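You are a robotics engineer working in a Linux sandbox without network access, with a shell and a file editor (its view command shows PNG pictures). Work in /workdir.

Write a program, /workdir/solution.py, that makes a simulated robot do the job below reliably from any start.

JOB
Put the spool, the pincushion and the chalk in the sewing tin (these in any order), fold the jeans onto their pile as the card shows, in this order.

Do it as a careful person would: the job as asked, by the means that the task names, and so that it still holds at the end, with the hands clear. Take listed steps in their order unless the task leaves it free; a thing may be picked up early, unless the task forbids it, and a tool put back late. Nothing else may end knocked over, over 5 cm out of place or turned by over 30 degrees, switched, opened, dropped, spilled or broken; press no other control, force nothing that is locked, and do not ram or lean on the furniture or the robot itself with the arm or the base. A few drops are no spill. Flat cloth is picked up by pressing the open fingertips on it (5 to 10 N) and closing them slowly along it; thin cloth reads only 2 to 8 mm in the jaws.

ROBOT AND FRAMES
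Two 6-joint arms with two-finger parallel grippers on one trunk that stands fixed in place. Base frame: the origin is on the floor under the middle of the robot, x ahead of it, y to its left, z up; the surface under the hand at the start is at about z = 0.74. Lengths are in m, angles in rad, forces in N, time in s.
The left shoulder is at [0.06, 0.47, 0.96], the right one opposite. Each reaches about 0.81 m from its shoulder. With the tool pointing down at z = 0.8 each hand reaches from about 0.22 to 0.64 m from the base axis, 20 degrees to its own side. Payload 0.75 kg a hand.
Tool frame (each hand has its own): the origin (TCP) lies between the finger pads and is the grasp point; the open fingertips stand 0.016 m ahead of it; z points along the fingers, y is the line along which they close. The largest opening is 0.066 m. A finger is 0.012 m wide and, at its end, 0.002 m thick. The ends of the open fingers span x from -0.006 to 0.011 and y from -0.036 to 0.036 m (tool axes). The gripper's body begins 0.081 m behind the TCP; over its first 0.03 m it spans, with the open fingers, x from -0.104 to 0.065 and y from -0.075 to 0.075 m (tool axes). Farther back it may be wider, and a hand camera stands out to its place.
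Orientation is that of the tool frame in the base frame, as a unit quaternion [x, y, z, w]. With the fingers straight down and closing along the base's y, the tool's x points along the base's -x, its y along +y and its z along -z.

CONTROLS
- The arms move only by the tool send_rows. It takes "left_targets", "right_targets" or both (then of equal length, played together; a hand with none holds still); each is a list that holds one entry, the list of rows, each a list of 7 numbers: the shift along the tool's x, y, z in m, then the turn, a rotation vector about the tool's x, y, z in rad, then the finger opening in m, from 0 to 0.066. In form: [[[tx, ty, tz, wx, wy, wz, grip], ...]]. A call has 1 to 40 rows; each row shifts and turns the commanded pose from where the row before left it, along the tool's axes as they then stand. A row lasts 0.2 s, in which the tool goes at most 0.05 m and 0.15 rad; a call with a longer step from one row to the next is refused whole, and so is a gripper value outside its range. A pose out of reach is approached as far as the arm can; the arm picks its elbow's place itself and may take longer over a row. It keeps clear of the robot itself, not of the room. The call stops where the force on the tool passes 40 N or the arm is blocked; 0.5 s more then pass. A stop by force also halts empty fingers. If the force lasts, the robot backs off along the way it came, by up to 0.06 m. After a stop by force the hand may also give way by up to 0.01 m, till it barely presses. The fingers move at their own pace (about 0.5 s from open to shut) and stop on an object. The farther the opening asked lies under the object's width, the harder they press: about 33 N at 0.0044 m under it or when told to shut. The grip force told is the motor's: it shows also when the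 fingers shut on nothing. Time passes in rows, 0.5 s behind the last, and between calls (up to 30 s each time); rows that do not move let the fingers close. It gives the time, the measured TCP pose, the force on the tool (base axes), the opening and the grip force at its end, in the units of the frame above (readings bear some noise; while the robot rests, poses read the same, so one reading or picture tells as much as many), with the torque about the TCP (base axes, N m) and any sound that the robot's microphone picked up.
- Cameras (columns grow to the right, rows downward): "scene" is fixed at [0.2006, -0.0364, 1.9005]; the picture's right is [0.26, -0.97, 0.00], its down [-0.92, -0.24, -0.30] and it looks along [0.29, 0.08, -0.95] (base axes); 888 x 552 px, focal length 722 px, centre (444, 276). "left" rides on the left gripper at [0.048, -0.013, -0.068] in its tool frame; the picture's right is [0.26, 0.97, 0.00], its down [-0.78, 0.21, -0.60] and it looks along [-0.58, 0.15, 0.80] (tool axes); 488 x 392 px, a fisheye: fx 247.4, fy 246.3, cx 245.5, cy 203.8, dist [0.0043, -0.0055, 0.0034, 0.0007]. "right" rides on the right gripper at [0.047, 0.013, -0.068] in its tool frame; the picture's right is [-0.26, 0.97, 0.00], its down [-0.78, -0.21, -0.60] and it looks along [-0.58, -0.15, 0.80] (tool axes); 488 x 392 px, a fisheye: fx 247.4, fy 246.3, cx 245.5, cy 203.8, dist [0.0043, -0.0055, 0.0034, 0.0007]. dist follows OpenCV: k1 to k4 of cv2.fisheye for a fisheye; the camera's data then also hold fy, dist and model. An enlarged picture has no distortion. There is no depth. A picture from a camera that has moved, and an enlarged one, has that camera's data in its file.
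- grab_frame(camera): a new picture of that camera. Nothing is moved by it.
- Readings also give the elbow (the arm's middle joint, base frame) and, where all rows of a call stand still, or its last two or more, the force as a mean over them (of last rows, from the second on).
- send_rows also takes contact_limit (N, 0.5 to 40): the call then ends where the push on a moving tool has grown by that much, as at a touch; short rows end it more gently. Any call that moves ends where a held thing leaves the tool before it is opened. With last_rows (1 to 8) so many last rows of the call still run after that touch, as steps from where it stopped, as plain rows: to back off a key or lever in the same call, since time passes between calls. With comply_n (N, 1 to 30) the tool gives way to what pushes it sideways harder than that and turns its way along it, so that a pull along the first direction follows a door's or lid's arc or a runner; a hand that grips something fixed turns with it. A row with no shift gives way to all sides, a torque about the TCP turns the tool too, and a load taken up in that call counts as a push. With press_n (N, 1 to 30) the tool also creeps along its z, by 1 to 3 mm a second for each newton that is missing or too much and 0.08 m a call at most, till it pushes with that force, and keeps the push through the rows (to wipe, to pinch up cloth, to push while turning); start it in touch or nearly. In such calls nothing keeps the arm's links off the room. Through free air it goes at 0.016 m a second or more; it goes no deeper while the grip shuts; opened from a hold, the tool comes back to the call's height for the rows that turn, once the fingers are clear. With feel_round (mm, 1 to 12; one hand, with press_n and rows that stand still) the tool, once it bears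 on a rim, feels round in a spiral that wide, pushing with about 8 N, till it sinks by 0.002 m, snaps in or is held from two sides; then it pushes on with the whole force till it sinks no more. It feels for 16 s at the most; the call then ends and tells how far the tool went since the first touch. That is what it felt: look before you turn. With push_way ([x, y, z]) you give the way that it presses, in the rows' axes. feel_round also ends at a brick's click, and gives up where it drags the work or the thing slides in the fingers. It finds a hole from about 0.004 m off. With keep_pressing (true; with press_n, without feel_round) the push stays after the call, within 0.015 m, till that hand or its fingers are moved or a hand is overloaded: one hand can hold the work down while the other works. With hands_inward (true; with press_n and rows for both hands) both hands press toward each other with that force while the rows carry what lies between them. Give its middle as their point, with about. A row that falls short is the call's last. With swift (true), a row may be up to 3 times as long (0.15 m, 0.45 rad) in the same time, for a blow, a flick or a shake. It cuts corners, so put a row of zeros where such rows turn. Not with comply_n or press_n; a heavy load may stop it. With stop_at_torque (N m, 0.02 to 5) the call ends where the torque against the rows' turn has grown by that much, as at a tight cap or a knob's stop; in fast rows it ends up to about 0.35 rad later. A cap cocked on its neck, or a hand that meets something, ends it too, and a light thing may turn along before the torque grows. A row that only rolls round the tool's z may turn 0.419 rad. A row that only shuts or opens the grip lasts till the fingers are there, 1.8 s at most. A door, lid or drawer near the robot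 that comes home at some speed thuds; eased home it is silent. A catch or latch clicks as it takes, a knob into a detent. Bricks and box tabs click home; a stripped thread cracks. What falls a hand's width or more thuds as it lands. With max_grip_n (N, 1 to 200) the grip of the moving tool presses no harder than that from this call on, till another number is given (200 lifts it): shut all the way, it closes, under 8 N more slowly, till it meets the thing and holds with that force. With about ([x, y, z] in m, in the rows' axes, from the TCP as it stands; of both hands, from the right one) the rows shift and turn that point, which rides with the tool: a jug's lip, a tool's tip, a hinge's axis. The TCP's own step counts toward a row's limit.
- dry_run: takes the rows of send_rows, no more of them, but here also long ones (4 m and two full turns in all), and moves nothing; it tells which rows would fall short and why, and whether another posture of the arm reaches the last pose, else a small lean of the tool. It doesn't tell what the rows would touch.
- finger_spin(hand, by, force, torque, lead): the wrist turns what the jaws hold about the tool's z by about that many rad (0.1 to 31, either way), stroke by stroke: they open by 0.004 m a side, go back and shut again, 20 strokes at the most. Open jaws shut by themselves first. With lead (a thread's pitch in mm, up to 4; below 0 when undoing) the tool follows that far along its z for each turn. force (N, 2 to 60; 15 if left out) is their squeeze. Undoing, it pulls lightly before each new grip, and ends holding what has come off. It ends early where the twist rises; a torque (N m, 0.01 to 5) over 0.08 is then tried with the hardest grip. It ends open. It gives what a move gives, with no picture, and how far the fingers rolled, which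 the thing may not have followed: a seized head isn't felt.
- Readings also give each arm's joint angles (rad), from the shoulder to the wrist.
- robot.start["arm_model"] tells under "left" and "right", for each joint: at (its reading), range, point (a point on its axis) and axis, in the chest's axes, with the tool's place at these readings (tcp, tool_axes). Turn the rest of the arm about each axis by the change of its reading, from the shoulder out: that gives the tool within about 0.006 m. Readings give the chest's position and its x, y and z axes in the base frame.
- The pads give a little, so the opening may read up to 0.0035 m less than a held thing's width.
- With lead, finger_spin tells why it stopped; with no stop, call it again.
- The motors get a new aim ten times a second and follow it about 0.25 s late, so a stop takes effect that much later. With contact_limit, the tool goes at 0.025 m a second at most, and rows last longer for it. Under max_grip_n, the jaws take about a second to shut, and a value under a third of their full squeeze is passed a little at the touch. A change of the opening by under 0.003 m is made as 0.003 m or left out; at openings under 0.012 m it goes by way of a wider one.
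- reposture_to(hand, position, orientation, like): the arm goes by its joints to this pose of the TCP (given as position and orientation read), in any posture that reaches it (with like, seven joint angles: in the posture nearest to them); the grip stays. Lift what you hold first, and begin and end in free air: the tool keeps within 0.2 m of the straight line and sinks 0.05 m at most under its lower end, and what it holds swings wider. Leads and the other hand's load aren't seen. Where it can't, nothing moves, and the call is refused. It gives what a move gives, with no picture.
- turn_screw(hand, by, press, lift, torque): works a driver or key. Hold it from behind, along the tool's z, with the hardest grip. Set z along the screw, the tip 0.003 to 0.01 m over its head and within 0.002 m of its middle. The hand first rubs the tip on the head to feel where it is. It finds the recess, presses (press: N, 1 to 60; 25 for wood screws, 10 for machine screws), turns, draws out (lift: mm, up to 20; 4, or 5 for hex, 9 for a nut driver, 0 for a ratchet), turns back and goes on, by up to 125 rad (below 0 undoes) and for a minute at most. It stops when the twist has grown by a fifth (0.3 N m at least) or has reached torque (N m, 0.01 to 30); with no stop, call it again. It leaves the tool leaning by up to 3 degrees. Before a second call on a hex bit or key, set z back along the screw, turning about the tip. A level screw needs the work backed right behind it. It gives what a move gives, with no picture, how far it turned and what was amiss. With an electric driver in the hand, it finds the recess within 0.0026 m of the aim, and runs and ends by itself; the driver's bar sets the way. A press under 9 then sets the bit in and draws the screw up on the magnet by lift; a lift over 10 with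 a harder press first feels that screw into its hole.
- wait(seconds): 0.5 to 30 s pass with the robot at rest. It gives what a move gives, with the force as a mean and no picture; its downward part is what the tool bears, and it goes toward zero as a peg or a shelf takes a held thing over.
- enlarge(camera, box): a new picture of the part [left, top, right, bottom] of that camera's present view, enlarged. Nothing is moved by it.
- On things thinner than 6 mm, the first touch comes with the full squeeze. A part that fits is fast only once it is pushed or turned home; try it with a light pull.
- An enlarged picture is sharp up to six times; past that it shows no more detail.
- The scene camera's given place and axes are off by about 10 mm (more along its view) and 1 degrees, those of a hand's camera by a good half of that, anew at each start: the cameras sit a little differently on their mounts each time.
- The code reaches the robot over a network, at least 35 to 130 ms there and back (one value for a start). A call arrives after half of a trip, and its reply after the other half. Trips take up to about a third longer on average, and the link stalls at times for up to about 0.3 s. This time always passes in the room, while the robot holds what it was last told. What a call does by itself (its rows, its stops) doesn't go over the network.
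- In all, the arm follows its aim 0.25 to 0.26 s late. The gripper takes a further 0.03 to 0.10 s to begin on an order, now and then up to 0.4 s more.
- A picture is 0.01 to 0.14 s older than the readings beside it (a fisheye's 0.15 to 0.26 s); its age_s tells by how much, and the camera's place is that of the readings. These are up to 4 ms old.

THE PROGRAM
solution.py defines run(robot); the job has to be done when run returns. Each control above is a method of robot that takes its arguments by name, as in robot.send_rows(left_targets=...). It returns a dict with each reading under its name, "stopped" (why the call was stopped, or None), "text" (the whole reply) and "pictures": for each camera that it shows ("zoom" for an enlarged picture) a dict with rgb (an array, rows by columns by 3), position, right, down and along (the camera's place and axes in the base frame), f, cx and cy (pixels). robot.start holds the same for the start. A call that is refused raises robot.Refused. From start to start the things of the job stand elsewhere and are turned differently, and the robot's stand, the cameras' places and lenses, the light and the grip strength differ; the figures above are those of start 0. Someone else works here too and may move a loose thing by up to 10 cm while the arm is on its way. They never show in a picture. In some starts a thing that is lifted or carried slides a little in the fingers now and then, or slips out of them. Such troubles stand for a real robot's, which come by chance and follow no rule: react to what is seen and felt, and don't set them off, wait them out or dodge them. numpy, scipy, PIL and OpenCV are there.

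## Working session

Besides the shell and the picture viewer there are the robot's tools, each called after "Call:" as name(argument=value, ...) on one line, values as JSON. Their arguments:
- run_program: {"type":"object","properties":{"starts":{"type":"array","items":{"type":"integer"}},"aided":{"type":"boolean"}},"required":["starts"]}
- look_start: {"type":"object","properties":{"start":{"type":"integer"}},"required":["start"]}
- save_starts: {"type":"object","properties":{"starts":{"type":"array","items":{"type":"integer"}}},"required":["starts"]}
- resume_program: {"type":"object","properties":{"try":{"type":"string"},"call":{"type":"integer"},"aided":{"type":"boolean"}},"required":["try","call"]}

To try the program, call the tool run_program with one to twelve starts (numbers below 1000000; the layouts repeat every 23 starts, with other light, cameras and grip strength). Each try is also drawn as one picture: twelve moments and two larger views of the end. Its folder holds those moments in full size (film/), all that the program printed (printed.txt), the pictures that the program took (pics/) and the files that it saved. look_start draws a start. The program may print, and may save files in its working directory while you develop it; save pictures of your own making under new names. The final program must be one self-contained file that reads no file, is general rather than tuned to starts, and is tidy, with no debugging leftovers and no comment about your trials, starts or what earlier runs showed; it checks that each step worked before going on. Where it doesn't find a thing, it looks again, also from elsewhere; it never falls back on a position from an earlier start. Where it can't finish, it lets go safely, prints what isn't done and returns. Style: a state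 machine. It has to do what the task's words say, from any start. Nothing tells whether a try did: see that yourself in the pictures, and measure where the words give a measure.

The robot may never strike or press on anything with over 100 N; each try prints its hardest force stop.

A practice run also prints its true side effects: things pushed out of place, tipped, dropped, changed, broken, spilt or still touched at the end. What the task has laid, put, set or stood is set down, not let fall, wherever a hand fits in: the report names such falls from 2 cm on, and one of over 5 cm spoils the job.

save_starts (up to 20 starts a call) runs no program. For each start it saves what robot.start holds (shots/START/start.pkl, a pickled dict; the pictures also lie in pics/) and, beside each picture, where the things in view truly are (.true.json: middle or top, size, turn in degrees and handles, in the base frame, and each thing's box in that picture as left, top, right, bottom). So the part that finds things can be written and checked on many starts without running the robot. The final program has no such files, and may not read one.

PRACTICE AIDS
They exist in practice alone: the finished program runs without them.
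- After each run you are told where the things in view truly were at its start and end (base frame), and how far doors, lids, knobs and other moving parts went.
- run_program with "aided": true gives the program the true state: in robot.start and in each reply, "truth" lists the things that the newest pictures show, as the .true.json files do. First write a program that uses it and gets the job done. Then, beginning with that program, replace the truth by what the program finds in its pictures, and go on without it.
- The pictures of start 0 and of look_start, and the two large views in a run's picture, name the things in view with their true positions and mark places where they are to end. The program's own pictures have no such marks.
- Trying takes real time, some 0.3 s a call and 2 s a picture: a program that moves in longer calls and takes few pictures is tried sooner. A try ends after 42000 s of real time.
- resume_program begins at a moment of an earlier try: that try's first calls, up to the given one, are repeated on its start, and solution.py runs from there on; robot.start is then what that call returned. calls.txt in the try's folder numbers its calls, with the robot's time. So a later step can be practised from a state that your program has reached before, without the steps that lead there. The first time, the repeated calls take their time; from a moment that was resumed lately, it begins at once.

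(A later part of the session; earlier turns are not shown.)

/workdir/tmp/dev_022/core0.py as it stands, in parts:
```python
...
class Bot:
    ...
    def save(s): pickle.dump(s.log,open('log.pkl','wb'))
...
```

View /workdir/tmp/t.png

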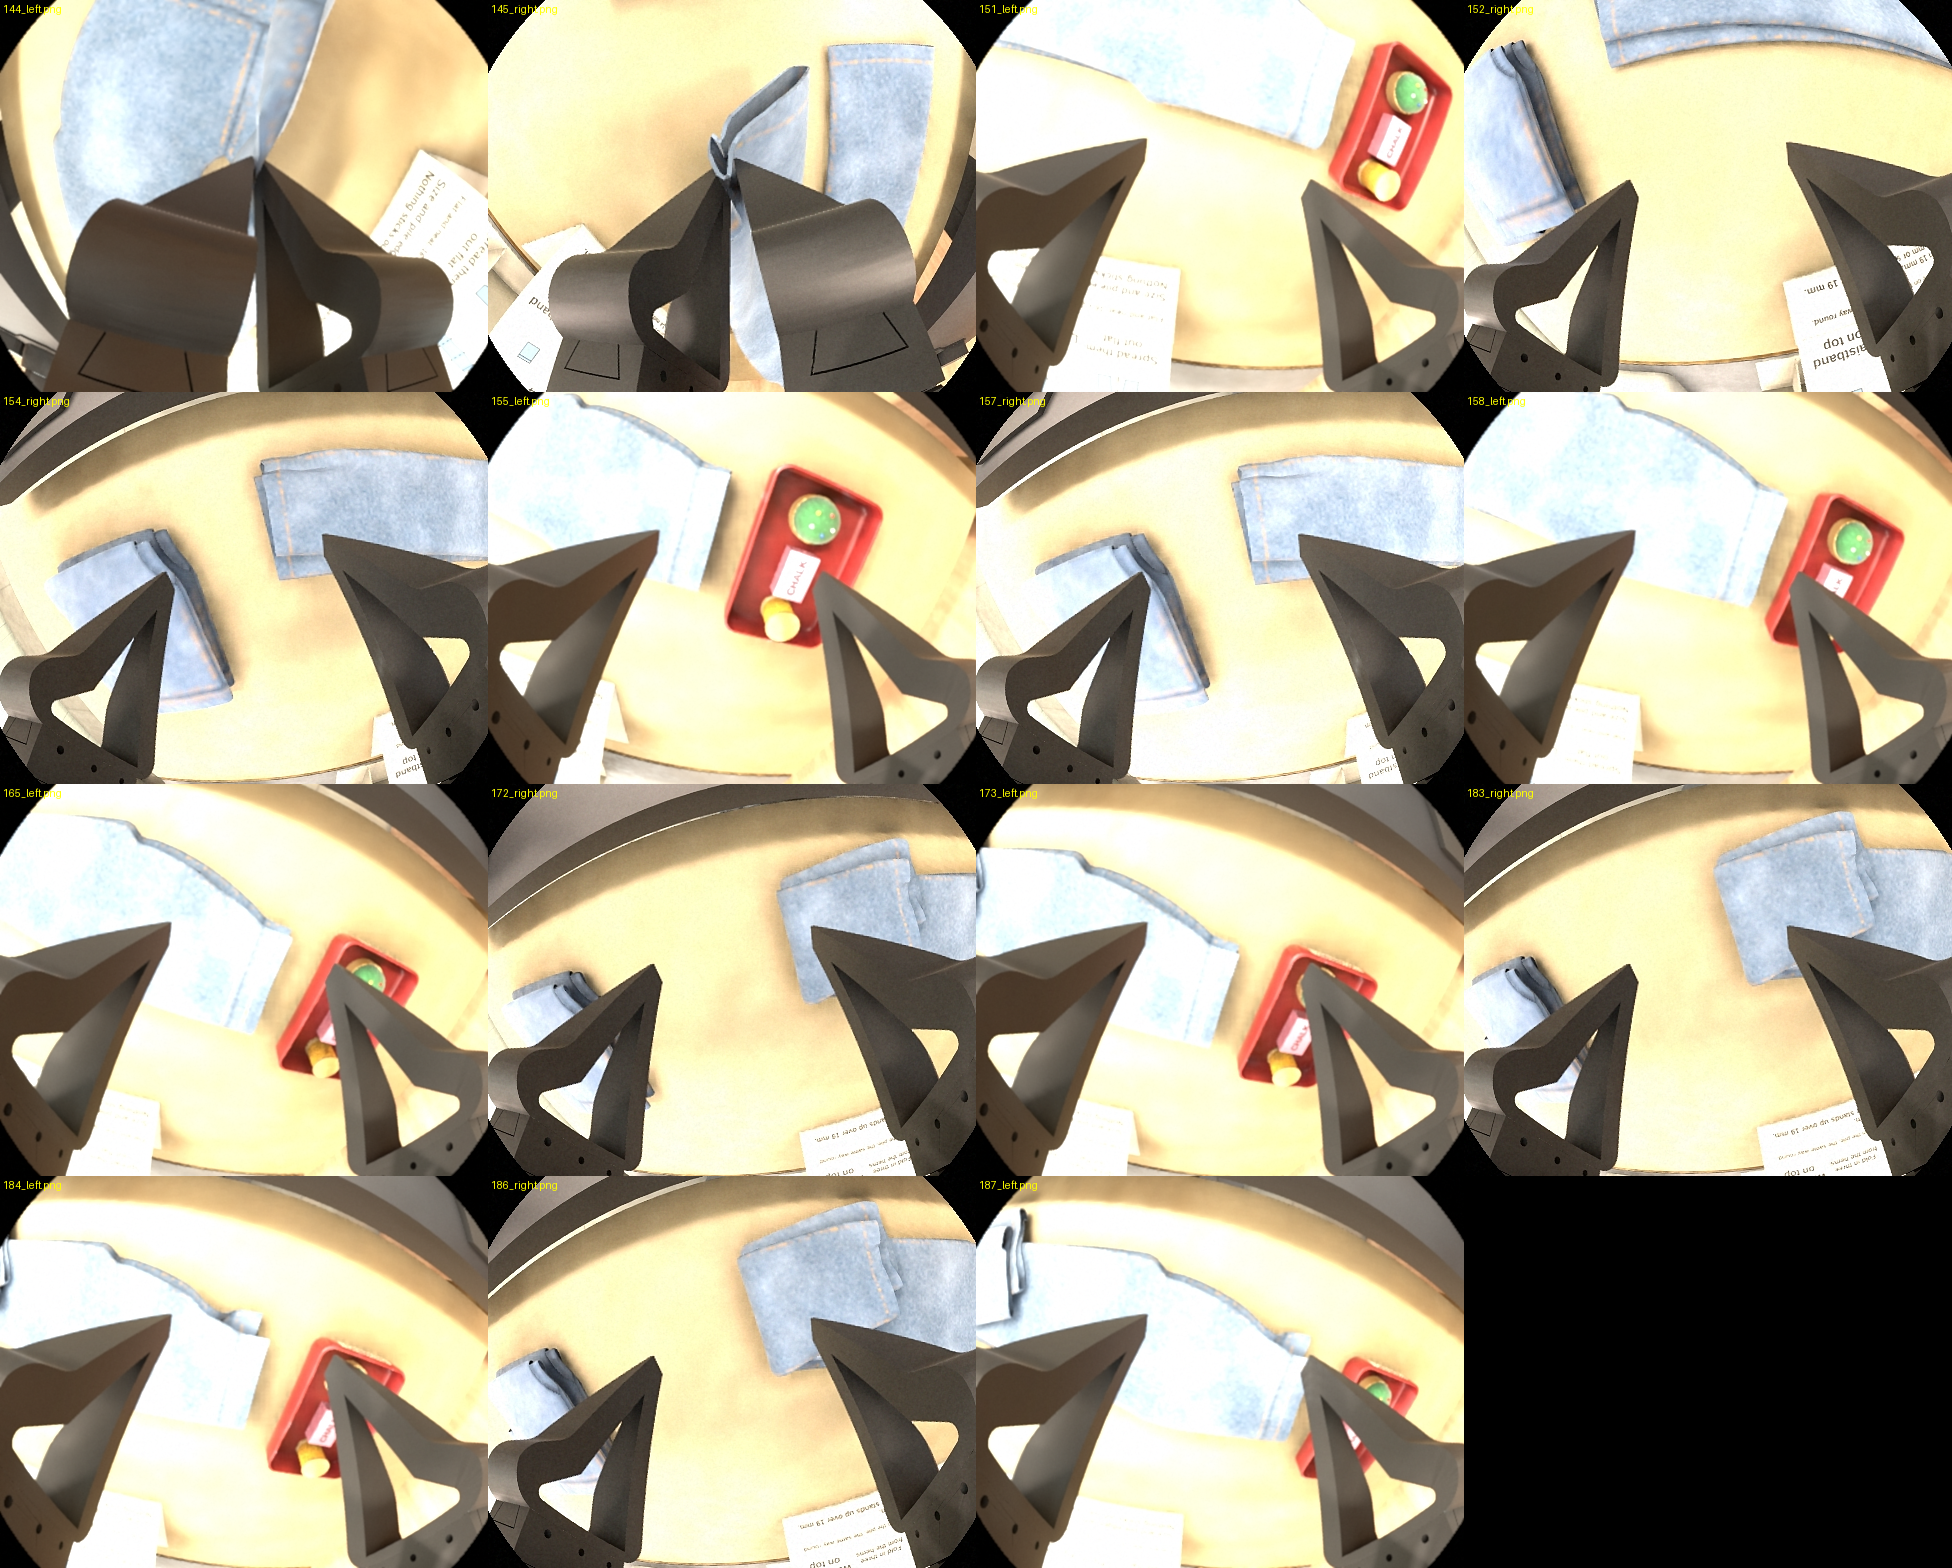

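View /workdir/runs/022_start201/film.png

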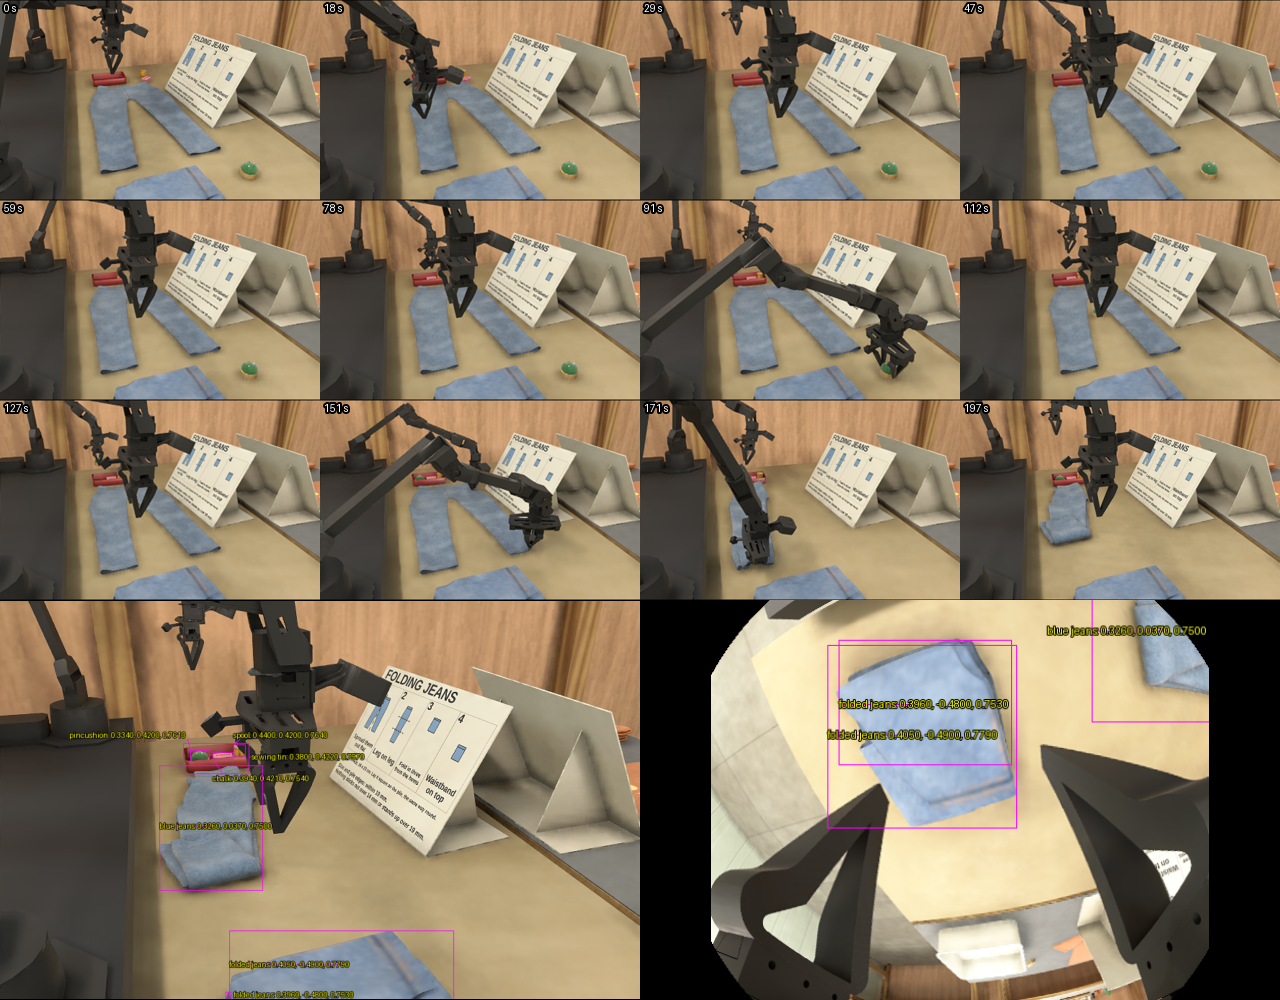

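```bash
cd /workdir && cat dev/p1_base.py
```

```text
"""Stow the sewing things in their tin, then fold the jeans onto their pile.

The job runs as a state machine (see Job). The arms first calibrate themselves on the outline of
the spread jeans; from then on all places are in the frame that this calibration gives, in metres.
"""
from collections import Counter

import cv2
import numpy as np
from scipy import ndimage
from scipy.spatial.transform import Rotation

# ---------------------------------------------------------------- the robot and the things

SIDES = ("left", "right")
OUTWARD = {"left": 1.0, "right": -1.0}
TABLE = 0.74
OPEN = 0.066
LONGEST_ROW = (0.0498, 0.1495)               # shift and turn
TIP = np.array([0.0025, 0.0, 0.016])         # middle between the fingertips, in the tool frame
TIP_CORNERS = np.array([[0.008, -0.0338, 0.016], [0.008, 0.0338, 0.016]])
# One finger as a wedge, in the tool frame, with its pad at y = 0.
FINGER = np.array([(x, y, z) for z in np.linspace(-0.07, 0.018, 6)
                   for x in (-0.003 + 0.3 * (z - 0.034), 0.013 + 0.15 * (0.018 - z))
                   for y in (-0.002, 0.005 + 0.5 * (0.018 - z))])
UPPER_ARM, FOREARM, HAND = np.array([0.06, 0.0, 0.3]), 0.3, 0.1997
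UP = np.array([0.0, 0.0, 1.0])
NEAREST = 0.232                              # a low hand keeps this far ahead, off the robot's stand

# One half of the spread jeans: u across from the centre line, v along from the hems.
HALF = np.array([
    (0.0, 0.4765), (0.0105, 0.4695), (0.0185, 0.4565), (0.023, 0.4315), (0.0315, 0.3855),
    (0.039, 0.3435), (0.0485, 0.29), (0.0575, 0.224), (0.0665, 0.15), (0.0745, 0.085),
    (0.0825, 0.0), (0.188, 0.0), (0.187, 0.05), (0.1835, 0.115), (0.1795, 0.2), (0.178, 0.255),
    (0.1795, 0.32), (0.182, 0.37), (0.1825, 0.4565), (0.1785, 0.4665), (0.1685, 0.48),
    (0.1685, 0.4955), (0.1585, 0.5395), (0.152, 0.5595), (0.138, 0.5935), (0.127, 0.614),
    (0.125, 0.6255), (0.1255, 0.644), (0.0, 0.644)])
SPREAD = np.vstack([HALF, HALF[-2:0:-1] * [-1, 1]])
LENGTH = 0.644
CLOTH_MIDDLE, CLOTH_EDGE_RADIUS = TABLE + 0.0045, 0.0035


class Failed(Exception):
    """A step that did not work and cannot be made good."""


# ---------------------------------------------------------------- geometry

def turn(vector):
    return cv2.Rodrigues(np.asarray(vector, float))[0]


def turn_between(a, b):
    """The rotation vector, in the axes of a, that takes a to b."""
    return Rotation.from_matrix(a.T @ b).as_rotvec()


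def about_y(angle):
    c, s = np.cos(angle), np.sin(angle)
    return np.array([[c, 0, s], [0, 1, 0], [-s, 0, c]])


def about_z(angle):
    c, s = np.cos(angle), np.sin(angle)
    return np.array([[c, -s, 0], [s, c, 0], [0, 0, 1]])


def unit(vector):
    return vector / (np.linalg.norm(vector, axis=-1, keepdims=True) + 1e-12)


def heading(vector):
    return float(np.degrees(np.arctan2(vector[1], vector[0])))


def direction(degrees):
    return np.array([np.cos(np.radians(degrees)), np.sin(np.radians(degrees))])


def wrap(degrees, period=360.0):
    return (degrees + period / 2) % period - period / 2


def at_height(xy, z):
    xy = np.asarray(xy, float)[..., :2]
    return np.concatenate([xy, np.full_like(xy[..., :1], z)], -1)


def leaning(lean, toward):
    x, y = direction(toward)
    return turn(np.radians(lean) * np.array([y, -x, 0.0]))


def pointing_down(yaw=0.0, lean=0.0, toward=0.0):
    """Tool axes with the camera looking along `yaw` and the fingers leaning along `toward`."""
    return leaning(lean, toward) @ about_z(np.radians(yaw)) @ np.diag([-1.0, 1.0, -1.0])


class Frame:
    """Flat coordinates on the table: an origin and the heading of the first axis."""

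    def __init__(self, origin, yaw):
        self.origin, self.yaw = np.array(origin[:2], float), float(yaw)
        self.axes = about_z(np.radians(yaw))[:2, :2]

    def out(self, local):
        return np.asarray(local, float) @ self.axes.T + self.origin

    def into(self, world):
        return (np.asarray(world, float)[..., :2] - self.origin) @ self.axes


def nearest_on_outline(outline, points, normals):
    """Foot, outward normal and distance of the nearest side that faces the same way as each point."""
    sides = np.roll(outline, -1, 0) - outline
    facing = unit(sides[:, ::-1] * [1, -1])
    share = np.clip(((points[:, None] - outline) * sides).sum(-1) / (sides ** 2).sum(1), 0, 1)
    feet = outline + share[..., None] * sides
    distance = np.linalg.norm(points[:, None] - feet, axis=-1) + (normals @ facing.T < 0.6)
    side, index = distance.argmin(1), np.arange(len(points))
    return feet[index, side], facing[side], distance[index, side]


# ---------------------------------------------------------------- pictures

class View:
    """A picture with its lens and its place."""

    def __init__(self, picture):
        self.rgb = np.asarray(picture["rgb"])
        self.place = np.array(picture["position"], float)
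        u, _, vt = np.linalg.svd(np.array([picture[k] for k in ("right", "down", "along")], float).T)
        self.axes = u @ vt
        self.focal = np.array([picture["f"], picture.get("fy", picture["f"])], float)
        self.centre = np.array([picture["cx"], picture["cy"]], float) - 0.5
        self.fisheye = picture["dist"] if picture.get("model") == "fisheye" else None
        self.smooth = cv2.GaussianBlur(self.rgb.astype(np.float32), (0, 0), 0.8)
        red, green, blue = np.moveaxis(self.smooth, -1, 0)
        self.blueness = (blue - red) / (blue + red + 30)
        self.redness = (red - green) / (red + green + 10)
        self.yellowness = (green - blue) / (green + blue + 10)
        self.light = self.smooth.mean(-1)
        self.clear = np.ones(self.light.shape, bool)
        self.joints = None

    def _stretch(self, angle):
        return 1 + sum(k * angle ** (2 * i + 2) for i, k in enumerate(self.fisheye))

    def rays(self, pixels):
        """Unit rays in the camera's own axes."""
        flat = (np.asarray(pixels, float) - self.centre) / self.focal
        if self.fisheye is None:
            return unit(np.concatenate([flat, np.ones_like(flat[..., :1])], -1))
        radius = angle = np.linalg.norm(flat, axis=-1, keepdims=True) + 1e-12
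        for _ in range(3):
            angle = radius / self._stretch(angle)
        return np.concatenate([flat / radius * np.sin(angle), np.cos(angle)], -1)

    def pixels(self, rays):
        if self.fisheye is None:
            return rays[..., :2] / np.maximum(rays[..., 2:], 1e-3) * self.focal + self.centre
        radius = np.linalg.norm(rays[..., :2], axis=-1, keepdims=True) + 1e-12
        angle = np.minimum(np.arctan2(radius, rays[..., 2:]), 1.6)
        return rays[..., :2] / radius * angle * self._stretch(angle) * self.focal + self.centre

    def project(self, points):
        return self.pixels((np.asarray(points, float) - self.place) @ self.axes)

    def onto(self, pixels, z):
        """Where the pixels' rays meet the level z."""
        return meet_level(self.place, self.rays(pixels) @ self.axes.T, z)

    def sample(self, image, pixels, outside=0.0):
        where = [pixels[..., 1], pixels[..., 0]]
        return ndimage.map_coordinates(np.asarray(image, np.float32), where, order=1, cval=outside)

    def hide(self, points):
        """Leave out the part of the picture that a convex body covers."""
        hull = cv2.convexHull(self.project(points).astype(np.int32))
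        self.clear = self.clear & (cv2.fillConvexPoly(np.zeros(self.clear.shape, np.uint8), hull, 1) == 0)

    def cloth_edges(self, count=260):
        """Pixels where denim meets the bare table, and the way out of the denim at each."""
        contours = cv2.findContours((self.blueness > 0).astype(np.uint8), cv2.RETR_LIST,
                                    cv2.CHAIN_APPROX_NONE)[0]
        pixels = np.concatenate([np.zeros((0, 2))] + [c[::2, 0] for c in contours if len(c) > 40])
        slope_y, slope_x = np.gradient(cv2.GaussianBlur(self.blueness, (0, 0), 1.5))
        normals = -unit(np.stack([self.sample(slope_x, pixels), self.sample(slope_y, pixels)], -1))
        across = pixels[:, None] + np.arange(-5, 5.1, 0.5)[:, None] * normals[:, None]
        profile = self.sample(self.blueness, across)
        inner, outer = profile[:, :3].mean(1), profile[:, -3:].mean(1)
        good = (inner > 0.04) & (outer < -0.04) & (inner - outer > 0.12)
        good &= self.sample(self.light * self.clear, across).min(1, initial=255) > 35
        share = np.clip((profile - outer[:, None]) / (inner - outer + 1e-6)[:, None], 0, 1)
        pixels = pixels + (share.sum(1) * 0.5 - 5.25)[:, None] * normals
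        chosen = np.flatnonzero(good)[::max(1, round(good.sum() / count))]
        return pixels[chosen], normals[chosen]


def thick_parts(mask, radius):
    """The mask without what is thinner than this, and with a margin round the rest."""
    return ndimage.binary_dilation(ndimage.binary_opening(mask, iterations=radius), iterations=radius + 1)


def meet_level(place, rays, z):
    return place[:2] + rays[..., :2] * (z - place[2]) / np.minimum(rays[..., 2:], -1e-3)


class Edges:
    """The denim's edges in one view, kept as rays so that the view's place can be refined."""

    def __init__(self, view, count=260):
        pixels, normals = view.cloth_edges(count)
        self.view = view
        self.rays = view.rays(pixels)
        self.beside = view.rays(pixels + 2 * normals[:, ::-1] * [1, -1])

    def on_level(self, place, axes, z):
        """Points, outward normals, the outline's bulge seen at this slant, and the error expected."""
        rays = self.rays @ axes.T
        points = meet_level(place, rays, z)
        normals = unit(meet_level(place, self.beside @ axes.T, z) - points)[:, ::-1] * [1, -1]
        steep = np.maximum(-rays[:, 2], 0.05)
        slant = np.abs((normals * rays[:, :2]).sum(1)) / steep
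        bulge = CLOTH_EDGE_RADIUS * (np.hypot(1, slant) - 1)
        pixel = (place[2] - z) / steep / self.view.focal[0]
        error = 0.0005 + 0.7 * pixel * np.hypot(1, slant) + 0.001 * slant + (steep < 0.33)
        return points - normals * bulge[:, None], normals, error


# ---------------------------------------------------------------- an arm and its calibration

class Arm:
    """Kinematics of one arm: as its motors read it, and as it truly stands."""

    # joint offsets, base shift, base tilt, tool shift, camera shift, camera turn
    SPREAD_OF_ERRORS = np.repeat([0.025, 0.003, 0.005, 0.003, 0.0055, 0.009], [6, 3, 2, 3, 3, 3])
    FRICTION = np.array([0.002, 0.012, 0.0085, 0.0, 0.0037, 0.0])   # how far a moving joint trails
    SOFTNESS = 0.0085                                               # of shoulder and elbow, rad per N m

    def __init__(self, side, start):
        self.side = side
        self.shoulder = np.array([0.06, 0.47 * OUTWARD[side], 0.96])
        self.errors = np.zeros(len(self.SPREAD_OF_ERRORS))
        self.grip = OPEN
        self.lag = np.zeros(6)
        self.fingers = None
        place, axes = self.forward(self.joints(start))
        view = View(start["pictures"][side])
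        self.mount = axes.T @ (view.place - place), axes.T @ view.axes

    def joints(self, reply):
        mirror = -OUTWARD[self.side]
        return np.array(reply[self.side + "_joint angles"])[[0, 1, 3, 4, 5, 6]] * [mirror, 1, 1, mirror, 1, mirror]

    def forward(self, joints):
        axes = about_z(joints[0]) @ about_y(joints[1])
        place = self.shoulder + axes @ UPPER_ARM
        axes = axes @ about_y(joints[2])
        place = place + FOREARM * axes[:, 2]
        axes = axes @ about_z(joints[3]) @ about_y(joints[4]) @ about_z(joints[5])
        return place + HAND * axes[:, 2], axes

    def inverse(self, place, axes):
        wrist = place - HAND * axes[:, 2] - self.shoulder
        upper, crook = np.linalg.norm(UPPER_ARM), np.arctan2(UPPER_ARM[0], UPPER_ARM[2])
        bend = np.arccos(np.clip((wrist @ wrist - upper ** 2 - FOREARM ** 2) / (2 * upper * FOREARM), -1, 1))
        swing = np.arctan2(wrist[1], wrist[0])
        raise_ = (np.arctan2(np.hypot(*wrist[:2]), wrist[2]) - crook
                  - np.arctan2(FOREARM * np.sin(bend), upper + FOREARM * np.cos(bend)))
        rest = (about_z(swing) @ about_y(raise_ + bend + crook)).T @ axes
        return np.array([swing, raise_, bend + crook, np.arctan2(rest[1, 2], rest[0, 2]),
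                         np.arccos(np.clip(rest[2, 2], -1, 1)), np.arctan2(rest[2, 1], -rest[2, 0])])

    def feel_lag(self, reply):
        """Learn from the force reading how far shoulder and elbow stand from their aims."""
        joints = self.joints(reply)
        place, axes = self.forward(joints)
        wrist, plane = place - HAND * axes[:, 2] - self.shoulder, about_z(joints[0])
        levers = np.array([wrist, wrist - plane @ about_y(joints[1]) @ UPPER_ARM])
        self.lag[1:3] = self.SOFTNESS * np.cross(levers, reply[self.side + "_ft_force"]) @ plane[:, 1]

    def aim(self, joints):
        """The pose that the motors are told, for the arm to sag and trail onto these readings."""
        forearm = np.sin(joints[1] + joints[2])
        sag = [0, 0.011 * (np.sin(joints[1] + 0.2) + forearm), 0.006 * forearm, 0, 0, 0]
        return self.forward(joints - sag - self.lag)

    def _base(self, errors):
        return turn([errors[9], errors[10], 0.0])

    def tool(self, joints, errors=None):
        """The true pose of the TCP at these readings."""
        errors = self.errors if errors is None else errors
        place, axes = self.forward(joints + errors[:6])
        base = self._base(errors)
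        return self.shoulder + errors[6:9] + base @ (place + axes @ errors[11:14] - self.shoulder), base @ axes

    def camera_on_tool(self, errors):
        return self.mount[0] + errors[14:17], turn(errors[17:20]) @ self.mount[1]

    def camera(self, joints, errors=None):
        errors = self.errors if errors is None else errors
        place, axes = self.tool(joints, errors)
        shift, turned = self.camera_on_tool(errors)
        return place + axes @ shift, axes @ turned

    def readings_for(self, tip, axes):
        """The joint readings at which the fingertips truly have this pose."""
        base = self._base(self.errors)
        place = self.shoulder + base.T @ (tip - axes @ (TIP + self.errors[11:14]) - self.shoulder - self.errors[6:9])
        return self.inverse(place, base.T @ axes) - self.errors[:6]

    def reaches(self, tip, axes):
        joints = self.readings_for(tip, axes)
        return joints[1] < 1.17 and joints[2] > 0.48 and joints[4] < 2.12

    def outward(self, point):
        return heading(np.asarray(point)[:2] - self.shoulder[:2])

    def within_reach(self, tip, axes, most=60):
        """These axes, leaned away from the shoulder by as little as the reach needs."""
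        for lean in np.arange(0, most, 1.0):
            leaned = leaning(lean, self.outward(tip)) @ axes
            if self.reaches(tip, leaned):
                return leaned
        raise Failed(f"a place is out of the {self.side} arm's reach")

    def find_fingers(self, views):
        """Mask the open fingers, the dark parts common to all views; give their tips' corners."""
        light = np.median([view.light for view in views], 0)
        probe = views[0]
        seen = lambda point: probe.pixels((np.asarray(point) - self.mount[0]) @ self.mount[1])
        corners, levels = [], []
        for corner in TIP_CORNERS:
            aim, root = seen(corner), seen([0.005, corner[1] * 1.25, -0.012]).astype(int)
            way = unit(aim - seen([0.004, corner[1] * 1.15, 0.004]))
            left, top = aim.astype(int) - 50
            window = light[top:top + 100, left:left + 100]
            dark = np.percentile(light[root[1] - 12:root[1] + 13, root[0] - 12:root[0] + 13], 60)
            levels.append((min(dark, np.percentile(window, 8) * 1.5 + 10) + np.percentile(window, 70)) / 2)
            labels = ndimage.label(window < levels[-1])[0]
            sizes = np.bincount(labels.ravel())[1:]
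            if not len(sizes):
                raise Failed(f"the {self.side} camera does not show its fingers")
            points = np.argwhere(labels == sizes.argmax() + 1)[:, ::-1]
            reach = points @ way
            corners.append(points[reach > reach.max() - 0.8].mean(0) + [left, top])
        self.fingers = thick_parts(light < min(levels), 2)
        return probe.rays(np.array(corners))


def place_outline(outline, points, normals, centres, yaws):
    """Among the given poses, the frame in which the outline lies on most of the edge points."""
    cell, corner = 0.004, outline.min(0) - 0.06
    shape = np.ceil((outline.max(0) + 0.06 - corner) / cell).astype(int)
    grid = corner + cell * (np.indices(shape).reshape(2, -1).T + 0.5)
    distances = [nearest_on_outline(outline, grid, np.tile(direction(45 * k), (len(grid), 1)))[2] for k in range(8)]
    fit = np.clip(1 - np.reshape(distances, (8, *shape)) / 0.03, 0, 1)
    middle = (outline.min(0) + outline.max(0)) / 2
    best = (-1.0, None)
    for yaw in yaws:
        axes = Frame((0, 0), yaw).axes
        local = normals @ axes
        sector = np.round(np.arctan2(local[:, 1], local[:, 0]) / (np.pi / 4)).astype(int) % 8
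        cells = (((points - centres[:, None]) @ axes + middle - corner) / cell).astype(int)
        score = fit[sector, np.clip(cells[..., 0], 0, shape[0] - 1), np.clip(cells[..., 1], 0, shape[1] - 1)].sum(1)
        if score.max() > best[0]:
            best = score.max(), Frame(centres[score.argmax()] - axes @ middle, yaw)
    return best[1]


def solve(misfits, values, associate, gates):
    """Robust Gauss-Newton: `associate` pairs the edges anew within each gate, `misfits` weighs them."""
    for gate in gates:
        pairs = associate(values, gate)
        base, robust = misfits(values, pairs)
        slopes = np.array([(misfits(values + 1e-5 * step, pairs)[0] - base) / 1e-5 for step in np.eye(len(values))]).T
        change = np.zeros(len(values))
        for _ in range(4):
            weight = np.where(robust, (1 + ((base + slopes @ change) / (gate * 150)) ** 2) ** -0.5, 1.0)
            change = -np.linalg.lstsq(slopes * weight[:, None], base * weight, rcond=None)[0]
        values = values + change
    return values, associate(values, gates[-1])


def pair_edges(edges, place, axes, jeans, gate):
    """The edges' rays that come within the gate of the spread jeans' outline, each with the side it meets."""
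    points, normals, error = edges.on_level(place, axes, CLOTH_MIDDLE)
    feet, facing, distance = nearest_on_outline(SPREAD, jeans.into(points), normals @ jeans.axes)
    near = (distance < gate + 2 * error) & (error < 0.01)
    bulge = points - meet_level(place, edges.rays @ axes.T, CLOTH_MIDDLE)
    return edges.rays[near], (feet - bulge @ jeans.axes)[near], facing[near], 2.5 * error[near]


def edge_misfits(pairs, place, axes, jeans):
    """How far each ray lands off its side of the outline, in units of the error expected."""
    rays, feet, facing, error = pairs
    return ((jeans.into(meet_level(place, rays @ axes.T, CLOTH_MIDDLE)) - feet) * facing).sum(1) / error


GATES = (0.045, 0.035, 0.025, 0.018, 0.012, 0.008, 0.005, 0.004, 0.003)


def calibrate_arms(arms, views):
    """Fit both arms' errors and the jeans' frame to the views; give the frame and the share that fits."""
    corners = {arm.side: arm.find_fingers(views[arm.side]) for arm in arms}
    for arm in arms:
        for view in views[arm.side]:
            view.clear = ~arm.fingers
    edges = [(k, Edges(view)) for k, arm in enumerate(arms) for view in views[arm.side]]
    seen = [e.on_level(*arms[k].camera(e.view.joints, 0 * arms[k].errors), CLOTH_MIDDLE) for k, e in edges]
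    points, normals, error = (np.concatenate(part) for part in zip(*seen))
    sure = np.flatnonzero(error < 0.006)
    if len(sure) < 400:
        return None, 0.0
    sure = sure[::len(sure) // 400]
    centres = np.mgrid[0.28:0.62:0.012, -0.22:0.22:0.012].reshape(2, -1).T
    rough = place_outline(SPREAD, points[sure], normals[sure], centres, np.arange(-30, 31, 3))
    spread = Arm.SPREAD_OF_ERRORS

    def unpack(values):
        return values[:-3].reshape(2, -1), Frame(values[-3:-1], np.degrees(values[-1]))

    def associate(values, gate):
        errors, jeans = unpack(values)
        return [pair_edges(e, *arms[k].camera(e.view.joints, errors[k]), jeans, gate) for k, e in edges]

    def misfits(values, pairs):
        errors, jeans = unpack(values)
        parts = [edge_misfits(p, *arms[k].camera(e.view.joints, errors[k]), jeans) for (k, e), p in zip(edges, pairs)]
        loose = sum(map(len, parts))
        for arm, error in zip(arms, errors):
            shift, axes = arm.camera_on_tool(error)
            parts += [(unit((TIP_CORNERS - shift) @ axes) - corners[arm.side]).ravel() / 0.004, error / spread]
        parts = np.concatenate(parts)
        return parts, np.arange(len(parts)) < loose

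    values = np.r_[np.zeros(2 * len(spread)), rough.origin, np.radians(rough.yaw)]
    values, pairs = solve(misfits, values, associate, GATES)
    errors, jeans = unpack(values)
    shares = []
    for k, arm in enumerate(arms):
        arm.errors = errors[k]
        for view in views[arm.side]:
            view.place, view.axes = arm.camera(view.joints)
        own = [(e, p) for (j, e), p in zip(edges, pairs) if j == k]
        shares.append(sum(len(p[0]) for _, p in own) / max(1, sum(len(e.rays) for e, _ in own)))
    return jeans, min(shares)


def calibrate_scene(view, jeans):
    """The fixed camera's true place and axes, or None if it sees too little of the jeans."""
    edges = Edges(view, 700)
    pose = lambda values: (view.place + values[:3], turn(values[3:]) @ view.axes)

    def misfits(values, pairs):
        parts = np.r_[edge_misfits(pairs, *pose(values), jeans), values / np.repeat([0.012, 0.018], 3)]
        return parts, np.arange(len(parts)) < len(parts) - 6

    values, pairs = solve(misfits, np.zeros(6), lambda v, gate: pair_edges(edges, *pose(v), jeans, gate), GATES)
    return pose(values) if len(pairs[0]) > 150 else None


def find_spread(views, guess):
    """The frame of the spread jeans, near the guess, and the share of their edges that fits it."""
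    edges = [Edges(view, 400) for view in views]
    seen = [e.on_level(e.view.place, e.view.axes, CLOTH_MIDDLE) for e in edges]
    points, normals, error = (np.concatenate(part) for part in zip(*seen))
    points, normals = points[error < 0.006], normals[error < 0.006]
    if len(points) < 150:
        return guess, 0.0
    centres = guess.out((0, LENGTH / 2)) + np.mgrid[-0.12:0.121:0.012, -0.12:0.121:0.012].reshape(2, -1).T
    rough = place_outline(SPREAD, points[::2], normals[::2], centres, guess.yaw + np.arange(-15, 16, 3))
    frame = lambda values: Frame(values[:2], np.degrees(values[2]))

    def associate(values, gate):
        return [pair_edges(e, e.view.place, e.view.axes, frame(values), gate) for e in edges]

    def misfits(values, pairs):
        parts = np.concatenate([edge_misfits(p, v.place, v.axes, frame(values)) for v, p in zip(views, pairs)])
        return parts, np.ones(len(parts), bool)

    jeans = frame(solve(misfits, np.r_[rough.origin, np.radians(rough.yaw)], associate, GATES[2:-2])[0])
    local = jeans.into(points)
    own = (np.abs(local[:, 0]) < 0.25) & (local[:, 1] > -0.015) & (local[:, 1] < LENGTH + 0.05)
    distance = nearest_on_outline(SPREAD, local[own], normals[own] @ jeans.axes)[2]
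    return jeans, float(np.mean(distance < 0.012)) if own.sum() > 100 else 0.0
```

```bash
cd /workdir && cat dev/p2_motion.py && cat runs/022_start201/pics/155_left.json && cat runs/022_start201/printed.txt && cat dev/dbg.py
```

```text
# ---------------------------------------------------------------- moving and looking

class Body:
    """The robot, moved by the true poses of its fingertips: (tip, axes, opening) for each row."""

    def __init__(self, robot):
        self.robot, self.reply = robot, robot.start
        self.arms = {side: Arm(side, robot.start) for side in SIDES}
        self.scene_pose = None

    def pose(self, side):
        arm = self.arms[side]
        place, axes = arm.tool(arm.joints(self.reply))
        return place + axes @ TIP, axes

    def width(self, side):
        return self.reply[side + "_gripper_width"]

    def line(self, side, tip=None, axes=None, grip=None, step=0.04, rows=1, start=None):
        """A straight path of at least so many rows, leaned wherever the reach needs it."""
        arm = self.arms[side]
        tip_from, axes_from = self.pose(side) if start is None else start[:2]
        tip = tip_from if tip is None else np.asarray(tip, float)
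        if grip is None:
            grip = arm.grip if start is None else start[2]
        twist = turn_between(axes_from, axes_from if axes is None else arm.within_reach(tip, axes))
        rows = int(np.ceil(max(rows, np.linalg.norm(tip - tip_from) / step, np.linalg.norm(twist) / 0.135)))
        path = []
        for share in np.arange(1, rows + 1) / rows:
            point = tip_from + share * (tip - tip_from)
            path.append((point, arm.within_reach(point, axes_from @ turn(share * twist)), grip))
        return path

    def _aims(self, side, path, pressing):
        """What the motors are told along a path. A pressing arm keeps the lag that it has."""
        arm = self.arms[side]
        arm.feel_lag(self.reply)
        before = arm.joints(self.reply)
        aims = [(*arm.aim(before), arm.grip)]
        for tip, axes, grip in path:
            joints = arm.readings_for(tip, axes)
            if not pressing:
                arm.lag = np.clip(arm.lag - 5 * wrap(joints - before, 2 * np.pi), -arm.FRICTION, arm.FRICTION)
            aims.append((*arm.aim(joints), grip))
            before = joints
        return aims

    def follow(self, paths, **options):
        """Play the hands' paths together; give the reason if the robot stopped short."""
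        count = max(map(len, paths.values()))
        poses, rows = {}, {side: [] for side in paths}
        for side, path in paths.items():
            poses[side] = self._aims(side, path, "press_n" in options)
            poses[side] += poses[side][-1:] * (count - len(path))
        for k in range(count):
            steps = {side: (p[k + 1][0] - p[k][0], turn_between(p[k][1], p[k + 1][1])) for side, p in poses.items()}
            parts = int(np.max(np.linalg.norm(list(steps.values()), axis=-1) / LONGEST_ROW)) + 1
            for side, (shift, twist) in steps.items():
                for part in range(parts):
                    axes = poses[side][k][1] @ turn(twist * part / parts)
                    grip = np.clip(poses[side][k + 1][2], 0.0, OPEN)
                    rows[side].append([float(x) for x in (*axes.T @ shift / parts, *twist / parts, grip)])
        for first in range(0, max(map(len, rows.values())), 40):
            batch = {side + "_targets": [r[first:first + 40]] for side, r in rows.items()}
            self.reply = self.robot.send_rows(**batch, **options)
            for side, r in rows.items():
                self.arms[side].grip = r[first:first + 40][-1][-1]
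            if self.reply["stopped"]:
                return self.reply["stopped"]
        return None

    def route(self, side, stops, step=0.04):
        """Straight lines through the stops, each (tip, axes, opening) with None for what stays."""
        path = []
        for stop in stops:
            path += self.line(side, *stop, step=step, start=path[-1] if path else None)
        return path

    def move(self, goals, step=0.04, **options):
        """Straight moves to {side: (tip, axes, opening)}; None keeps a part as it is."""
        return self.follow({side: self.line(side, *goal, step=step) for side, goal in goals.items()}, **options)

    def settle(self, side, tip, axes=None, tolerance=0.0025):
        """Make up for what the soft joints have left of the way to this place."""
        for _ in range(2):
            if np.linalg.norm(self.pose(side)[0] - tip) > tolerance:
                self.follow({side: self.line(side, tip, axes, rows=2)})

    def grip(self, side, opening, **options):
        """Open or shut the fingers where they are."""
        self.reply = self.robot.send_rows(**{side + "_targets": [[[0.0] * 6 + [float(opening)]] * 2]}, **options)
        self.arms[side].grip = opening

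    def look(self, camera):
        view = View(self.robot.grab_frame(camera=camera)["pictures"][camera])
        if camera in self.arms:
            arm = self.arms[camera]
            view.joints = arm.joints(self.reply)
            view.place, view.axes = arm.camera(view.joints)
            if arm.fingers is not None and self.width(camera) > OPEN - 0.003:
                view.clear = ~arm.fingers
            else:
                view.clear = ~thick_parts(view.light < 15, 3)
                place, axes = arm.tool(view.joints)
                for side in (-1, 1):
                    view.hide(place + (FINGER + (0, self.width(camera) / 2, 0)) * (1, side, 1) @ axes.T)
        elif self.scene_pose is not None:
            view.place, view.axes = self.scene_pose
        return view

    def above(self, side, point, height=0.24, yaw=None):
        """The hand's pose for its camera to see the point from above, between the fingers."""
        arm = self.arms[side]
        yaw = arm.outward(point) if yaw is None else yaw
        camera = at_height(np.asarray(point)[:2] - 0.2 * height * direction(yaw), TABLE + height)
        leans = [(lean, yaw) for lean in range(-10, 12, 2)] + [(lean, arm.outward(point)) for lean in range(0, 60, 2)]
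        for lean, toward in leans:
            axes = pointing_down(yaw, lean, toward)
            tip = camera + axes @ (TIP - arm.mount[0])
            if arm.reaches(tip, axes):
                break
        return tip, axes

    def look_from(self, goals):
        """Go to the poses, let the arms come to rest and take a picture with each hand."""
        paths = {side: self.line(side, tip, axes, OPEN, step=0.044) for side, (tip, axes) in goals.items()}
        self.follow({side: path + path[-1:] for side, path in paths.items()})
        return {side: self.look(side) for side in goals}


# Poses for calibrating, for the left hand (mirrored for the right): tip, yaw, lean, lean's heading.
SURVEY = (
    ((0.36, 0.42, 0.99), -5, 0, 0),
    ((0.33, 0.30, 0.98), -45, 15, 150),
    ((0.50, 0.38, 0.91), -100, 5, 0),
    ((0.52, 0.22, 0.90), -135, 22, -20),
    ((0.42, 0.16, 0.88), -70, 25, 20),
    ((0.33, 0.16, 0.97), 0, 20, -110),
    ((0.31, 0.17, 0.86), 15, 8, -60),
    ((0.42, 0.15, 0.90), 75, 12, -60),
    ((0.36, 0.24, 0.97), 20, 10, 200),
)


def survey_pose(side, tip, yaw, lean, toward):
    sign = OUTWARD[side]
    return np.array(tip) * [1, sign, 1], pointing_down(sign * yaw, lean, sign * toward)
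{"position": [0.325, 0.332, 0.9825], "right": [-0.3288, 0.9442, -0.0218], "down": [0.8496, 0.3058, 0.4299], "along": [0.4125, 0.1229, -0.9027], "f": 247.4, "cx": 245.5, "cy": 203.8, "fy": 246.3, "dist": [0.0043, -0.0055, 0.0034, 0.0007], "model": "fisheye", "age_s": 0.214}Stopped: the jeans do not lie as they were folded. Not done: jeans.


import pickle, time, traceback
np.set_printoptions(precision=4, suppress=True, linewidth=170)
LOG = open('log.txt', 'w'); PICS = []
def say(*a): print(*a, file=LOG, flush=True)
class Tap:
    def __init__(s, robot): s.robot = robot; s.start = robot.start; s.Refused = robot.Refused; s.truth = robot.start.get('truth', []); s.t0 = time.time(); s.known = {t['name']: t for t in s.truth if 'centre' in t}; s.pile = None
    def __getattr__(s, name):
        def call(**kw):
            r = getattr(s.robot, name)(**kw)
            if 'truth' in r:
                s.truth = r['truth']; s.known.update({t['name']: t for t in s.truth if 'centre' in t})
                for t in s.truth:
                    if t['name'] == 'folded jeans' and t['centre'][2] > 0.77: s.pile = t
            if name == 'send_rows':
                extra = [l[:220] for l in r['text'].split('\n') if l and not l.startswith(('stops so far', 'clock', 'left_', 'right_', 'chest', 'truth', 'left joints', 'right joints'))]
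                if r['stopped'] or extra: say('      !', str(r['stopped'])[:150], extra)
            return r
        return call
def show(b, tag, sides=SIDES, J=None):
    for h in sides:
        p, R = b.pose(h); q = p if J is None else np.r_[J.into(p), p[2]]
        say(f"{tag:9s} t={b.reply['clock']:.1f}/{time.time()-b.robot.t0:.0f} {h[0]} {q} z={np.round(R[:,2],2)} F={b.reply[h+'_ft_force']} w={b.width(h)} g={b.reply[h+'_grip_force']}")
def truth(b, tag, J=None):
    for t in b.robot.truth:
        if t['name'] == 'blue jeans':
            c = np.array(t['own_corners'] + [t['neck'], t['centre']])
            if J is not None: c[:, :2] = J.into(c)
            c[:, 2] -= TABLE
            say(f'{tag:9s} JEANS', np.round(c * 1000).astype(int).tolist(), 'top', t['top_z'], 'open', t['lies_open'])
def keep(tag, v):
    PICS.append((tag, dict(rgb=v.rgb, place=v.place, axes=v.axes, focal=v.focal, centre=v.centre, fisheye=v.fisheye, clear=np.packbits(v.clear), joints=v.joints)))
    return v
def zoom(b, tag, point, size=0.25):
    v = View(b.robot.start['pictures']['scene']) if not hasattr(b, 'sv') else b.sv
    if b.scene_pose is not None: v.place, v.axes = b.scene_pose
    c = v.project(np.array(point, float)); r = size / np.linalg.norm(v.place - point) * v.focal[0]
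    box = [int(np.clip(c[0] - r, 0, 850)), int(np.clip(c[1] - r * .62, 0, 520)), int(np.clip(c[0] + r, 30, 888)), int(np.clip(c[1] + r * .62, 30, 552))]
    z = View(b.robot.enlarge(camera='scene', box=box)['pictures']['zoom']); z.place, z.axes = v.place, v.axes
    return keep(tag, z)
def dump(**extra): pickle.dump((PICS, extra), open('pics.pkl', 'wb'))
def variant(robot): return KEYS.get(tuple(np.round(robot.start['pictures']['scene']['position'], 2)), 0)
def dev_calibrated(job, views, share):
    for h in SIDES:
        for i, v in enumerate(views[h]): keep(f'cal{i}{h[0]}', v)
    say('calibrated', share, job.jeans.origin, job.jeans.yaw); truth(job.body, 'start', job.jeans)
def seen_truth(b, s):
    t = b.robot.known.get('sewing tin' if s.name == 'tin' else s.name)
    e = '' if t is None else f"err {np.round((s.place - t['centre'][:2]) * 1000)} dyaw {wrap(s.frame.yaw - t['yaw'] + 90 * (s.name == 'tin'), 180):.0f} true z {t['centre'][2]} tilt {t['tilt']}"
    say(f'   saw {s.name} {np.round(s.place, 3)} yaw {s.frame.yaw:.0f} g {s.ground:.3f} fit {s.fit:.2f} shape {SHAPES[s.name].index(s.shape)}', e)
def pile_truth(job, size):
    t = job.body.robot.pile
    say('   pile', job.pile.origin, round(job.pile.yaw, 1), size, '' if t is None else ('true', np.round(job.pile.into(np.array(t['centre'])), 4), round(t['yaw'] + 90 - job.pile.yaw, 1)))
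def dev_end(job):
    f = lambda F: None if F is None else (F.origin, F.yaw)
    say('END', job.left_to_do, dict(job.tries)); dump(J=f(job.jeans), P=f(job.pile), cal={h: (a.errors, a.mount) for h, a in job.arms.items()})
PAT = False; FORCE_SKEW = 0
def dev_side(job, tag):
    b, P = job.body, job.pile
    b.move({'right': (at_height(P.out((0.0, 0.2)), 0.95), pointing_down(P.yaw - 90, 30, P.yaw - 90), OPEN)})
    keep(tag, b.look_from({'right': (at_height(P.out((0.0, 0.17)), 0.775), pointing_down(P.yaw - 90, 30, P.yaw - 90))})['right'])
    z = b.robot.enlarge(camera='right', box=[70, 170, 400, 392])['pictures']['zoom']; keep(tag + 'z', View(z))
    b.move({'right': (at_height(P.out((0.0, 0.2)), 0.95),)})
    b.move({'right': ([0.3, -0.7, 1.0], pointing_down(-40))}); zoom(b, tag + 's', at_height(P.origin, 0.8), 0.2); truth(b, tag, P)
def dev_final(job):
    b, P = job.body, job.pile
    b.move({'right': ([0.3, -0.7, 1.0], pointing_down(-40))}); zoom(b, 'finals', at_height(P.origin, 0.8), 0.22); truth(b, 'final', P)
    if not PAT: return
    for spot_ in ((0.1, -0.015), (0.1, 0.03), (0.1, 0.07), (-0.1, 0.06), (-0.1, 0.0), (-0.1, -0.06), (0.0, 0.0)):
        p = P.out(spot_)
        b.move({'right': (at_height(p, PILE_TOP + 0.09), pointing_down(P.yaw), 0.03)})
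        b.move({'right': (at_height(p, PILE_TOP + 0.055), pointing_down(P.yaw), 0.03)})
        b.follow({'right': b.line('right', rows=8)}, press_n=2); z1 = b.pose('right')[0][2]
        b.follow({'right': b.line('right', rows=10)}, press_n=12); z2 = b.pose('right')[0][2]
        say('   pat', spot_, round((z1 - PILE_TOP) * 1000), round((z2 - PILE_TOP) * 1000), b.reply['right_ft_force'])
        b.move({'right': (at_height(p, PILE_TOP + 0.12),)}); b.look('right'); truth(b, 'pat', P)
    dev_side(job, 'patted')
```

```bash
cd /workdir && cat > tmp/blue.py <<'E'
import sys, numpy as np, cv2
from PIL import Image
out=[]
for f in sys.argv[1:]:
    rgb=np.array(Image.open(f).convert('RGB')); s=cv2.GaussianBlur(rgb.astype(np.float32),(0,0),0.8)
    b=(s[...,2]-s[...,0])/(s[...,2]+s[...,0]+30)
    m=np.zeros_like(rgb); m[b>0.01]=(0,0,255); m[(b<=0.01)&(b>-0.01)]=(0,255,0); m[(b<=-0.01)&(b>-0.025)]=(255,255,0); m[(b<=-0.025)&(b>-0.04)]=(255,128,0); m[b<=-0.04]=(128,0,0)
    out.append(np.vstack([rgb,m]))
Image.fromarray(np.hstack(out)).save('/workdir/tmp/t.png')
E
cd runs/022_start201/pics && python3 /workdir/tmp/blue.py 151_left.png 155_left.png 173_left.png 184_left.png
python3 - <<'E'
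import numpy as np, glob
from PIL import Image
a=np.array(Image.open('/workdir/runs/022_start201/pics/151_left.png').convert('RGB'))
for y in range(20,260,20): print(y,[tuple(int(v) for v in a[y,x]) for x in (100,180,260,330)])
E
```

```text
20 [(241, 254, 254), (255, 255, 255), (255, 255, 255), (255, 254, 255)]
40 [(254, 255, 255), (245, 255, 255), (255, 255, 255), (255, 255, 255)]
60 [(249, 252, 254), (225, 251, 255), (253, 253, 252), (254, 254, 254)]
80 [(255, 254, 232), (234, 255, 255), (255, 255, 255), (254, 254, 254)]
100 [(255, 255, 253), (225, 235, 242), (254, 255, 255), (243, 254, 255)]
120 [(255, 255, 255), (254, 255, 225), (255, 255, 250), (252, 255, 255)]
140 [(254, 255, 255), (255, 254, 253), (255, 255, 210), (255, 253, 250)]
160 [(113, 106, 96), (255, 254, 249), (254, 255, 232), (255, 255, 201)]
180 [(82, 67, 50), (254, 253, 240), (255, 255, 239), (255, 255, 214)]
200 [(85, 67, 50), (255, 255, 230), (255, 255, 227), (131, 123, 109)]
220 [(86, 79, 68), (255, 255, 219), (255, 255, 211), (139, 127, 102)]
240 [(101, 93, 80), (254, 254, 216), (254, 254, 201), (255, 254, 194)]
```

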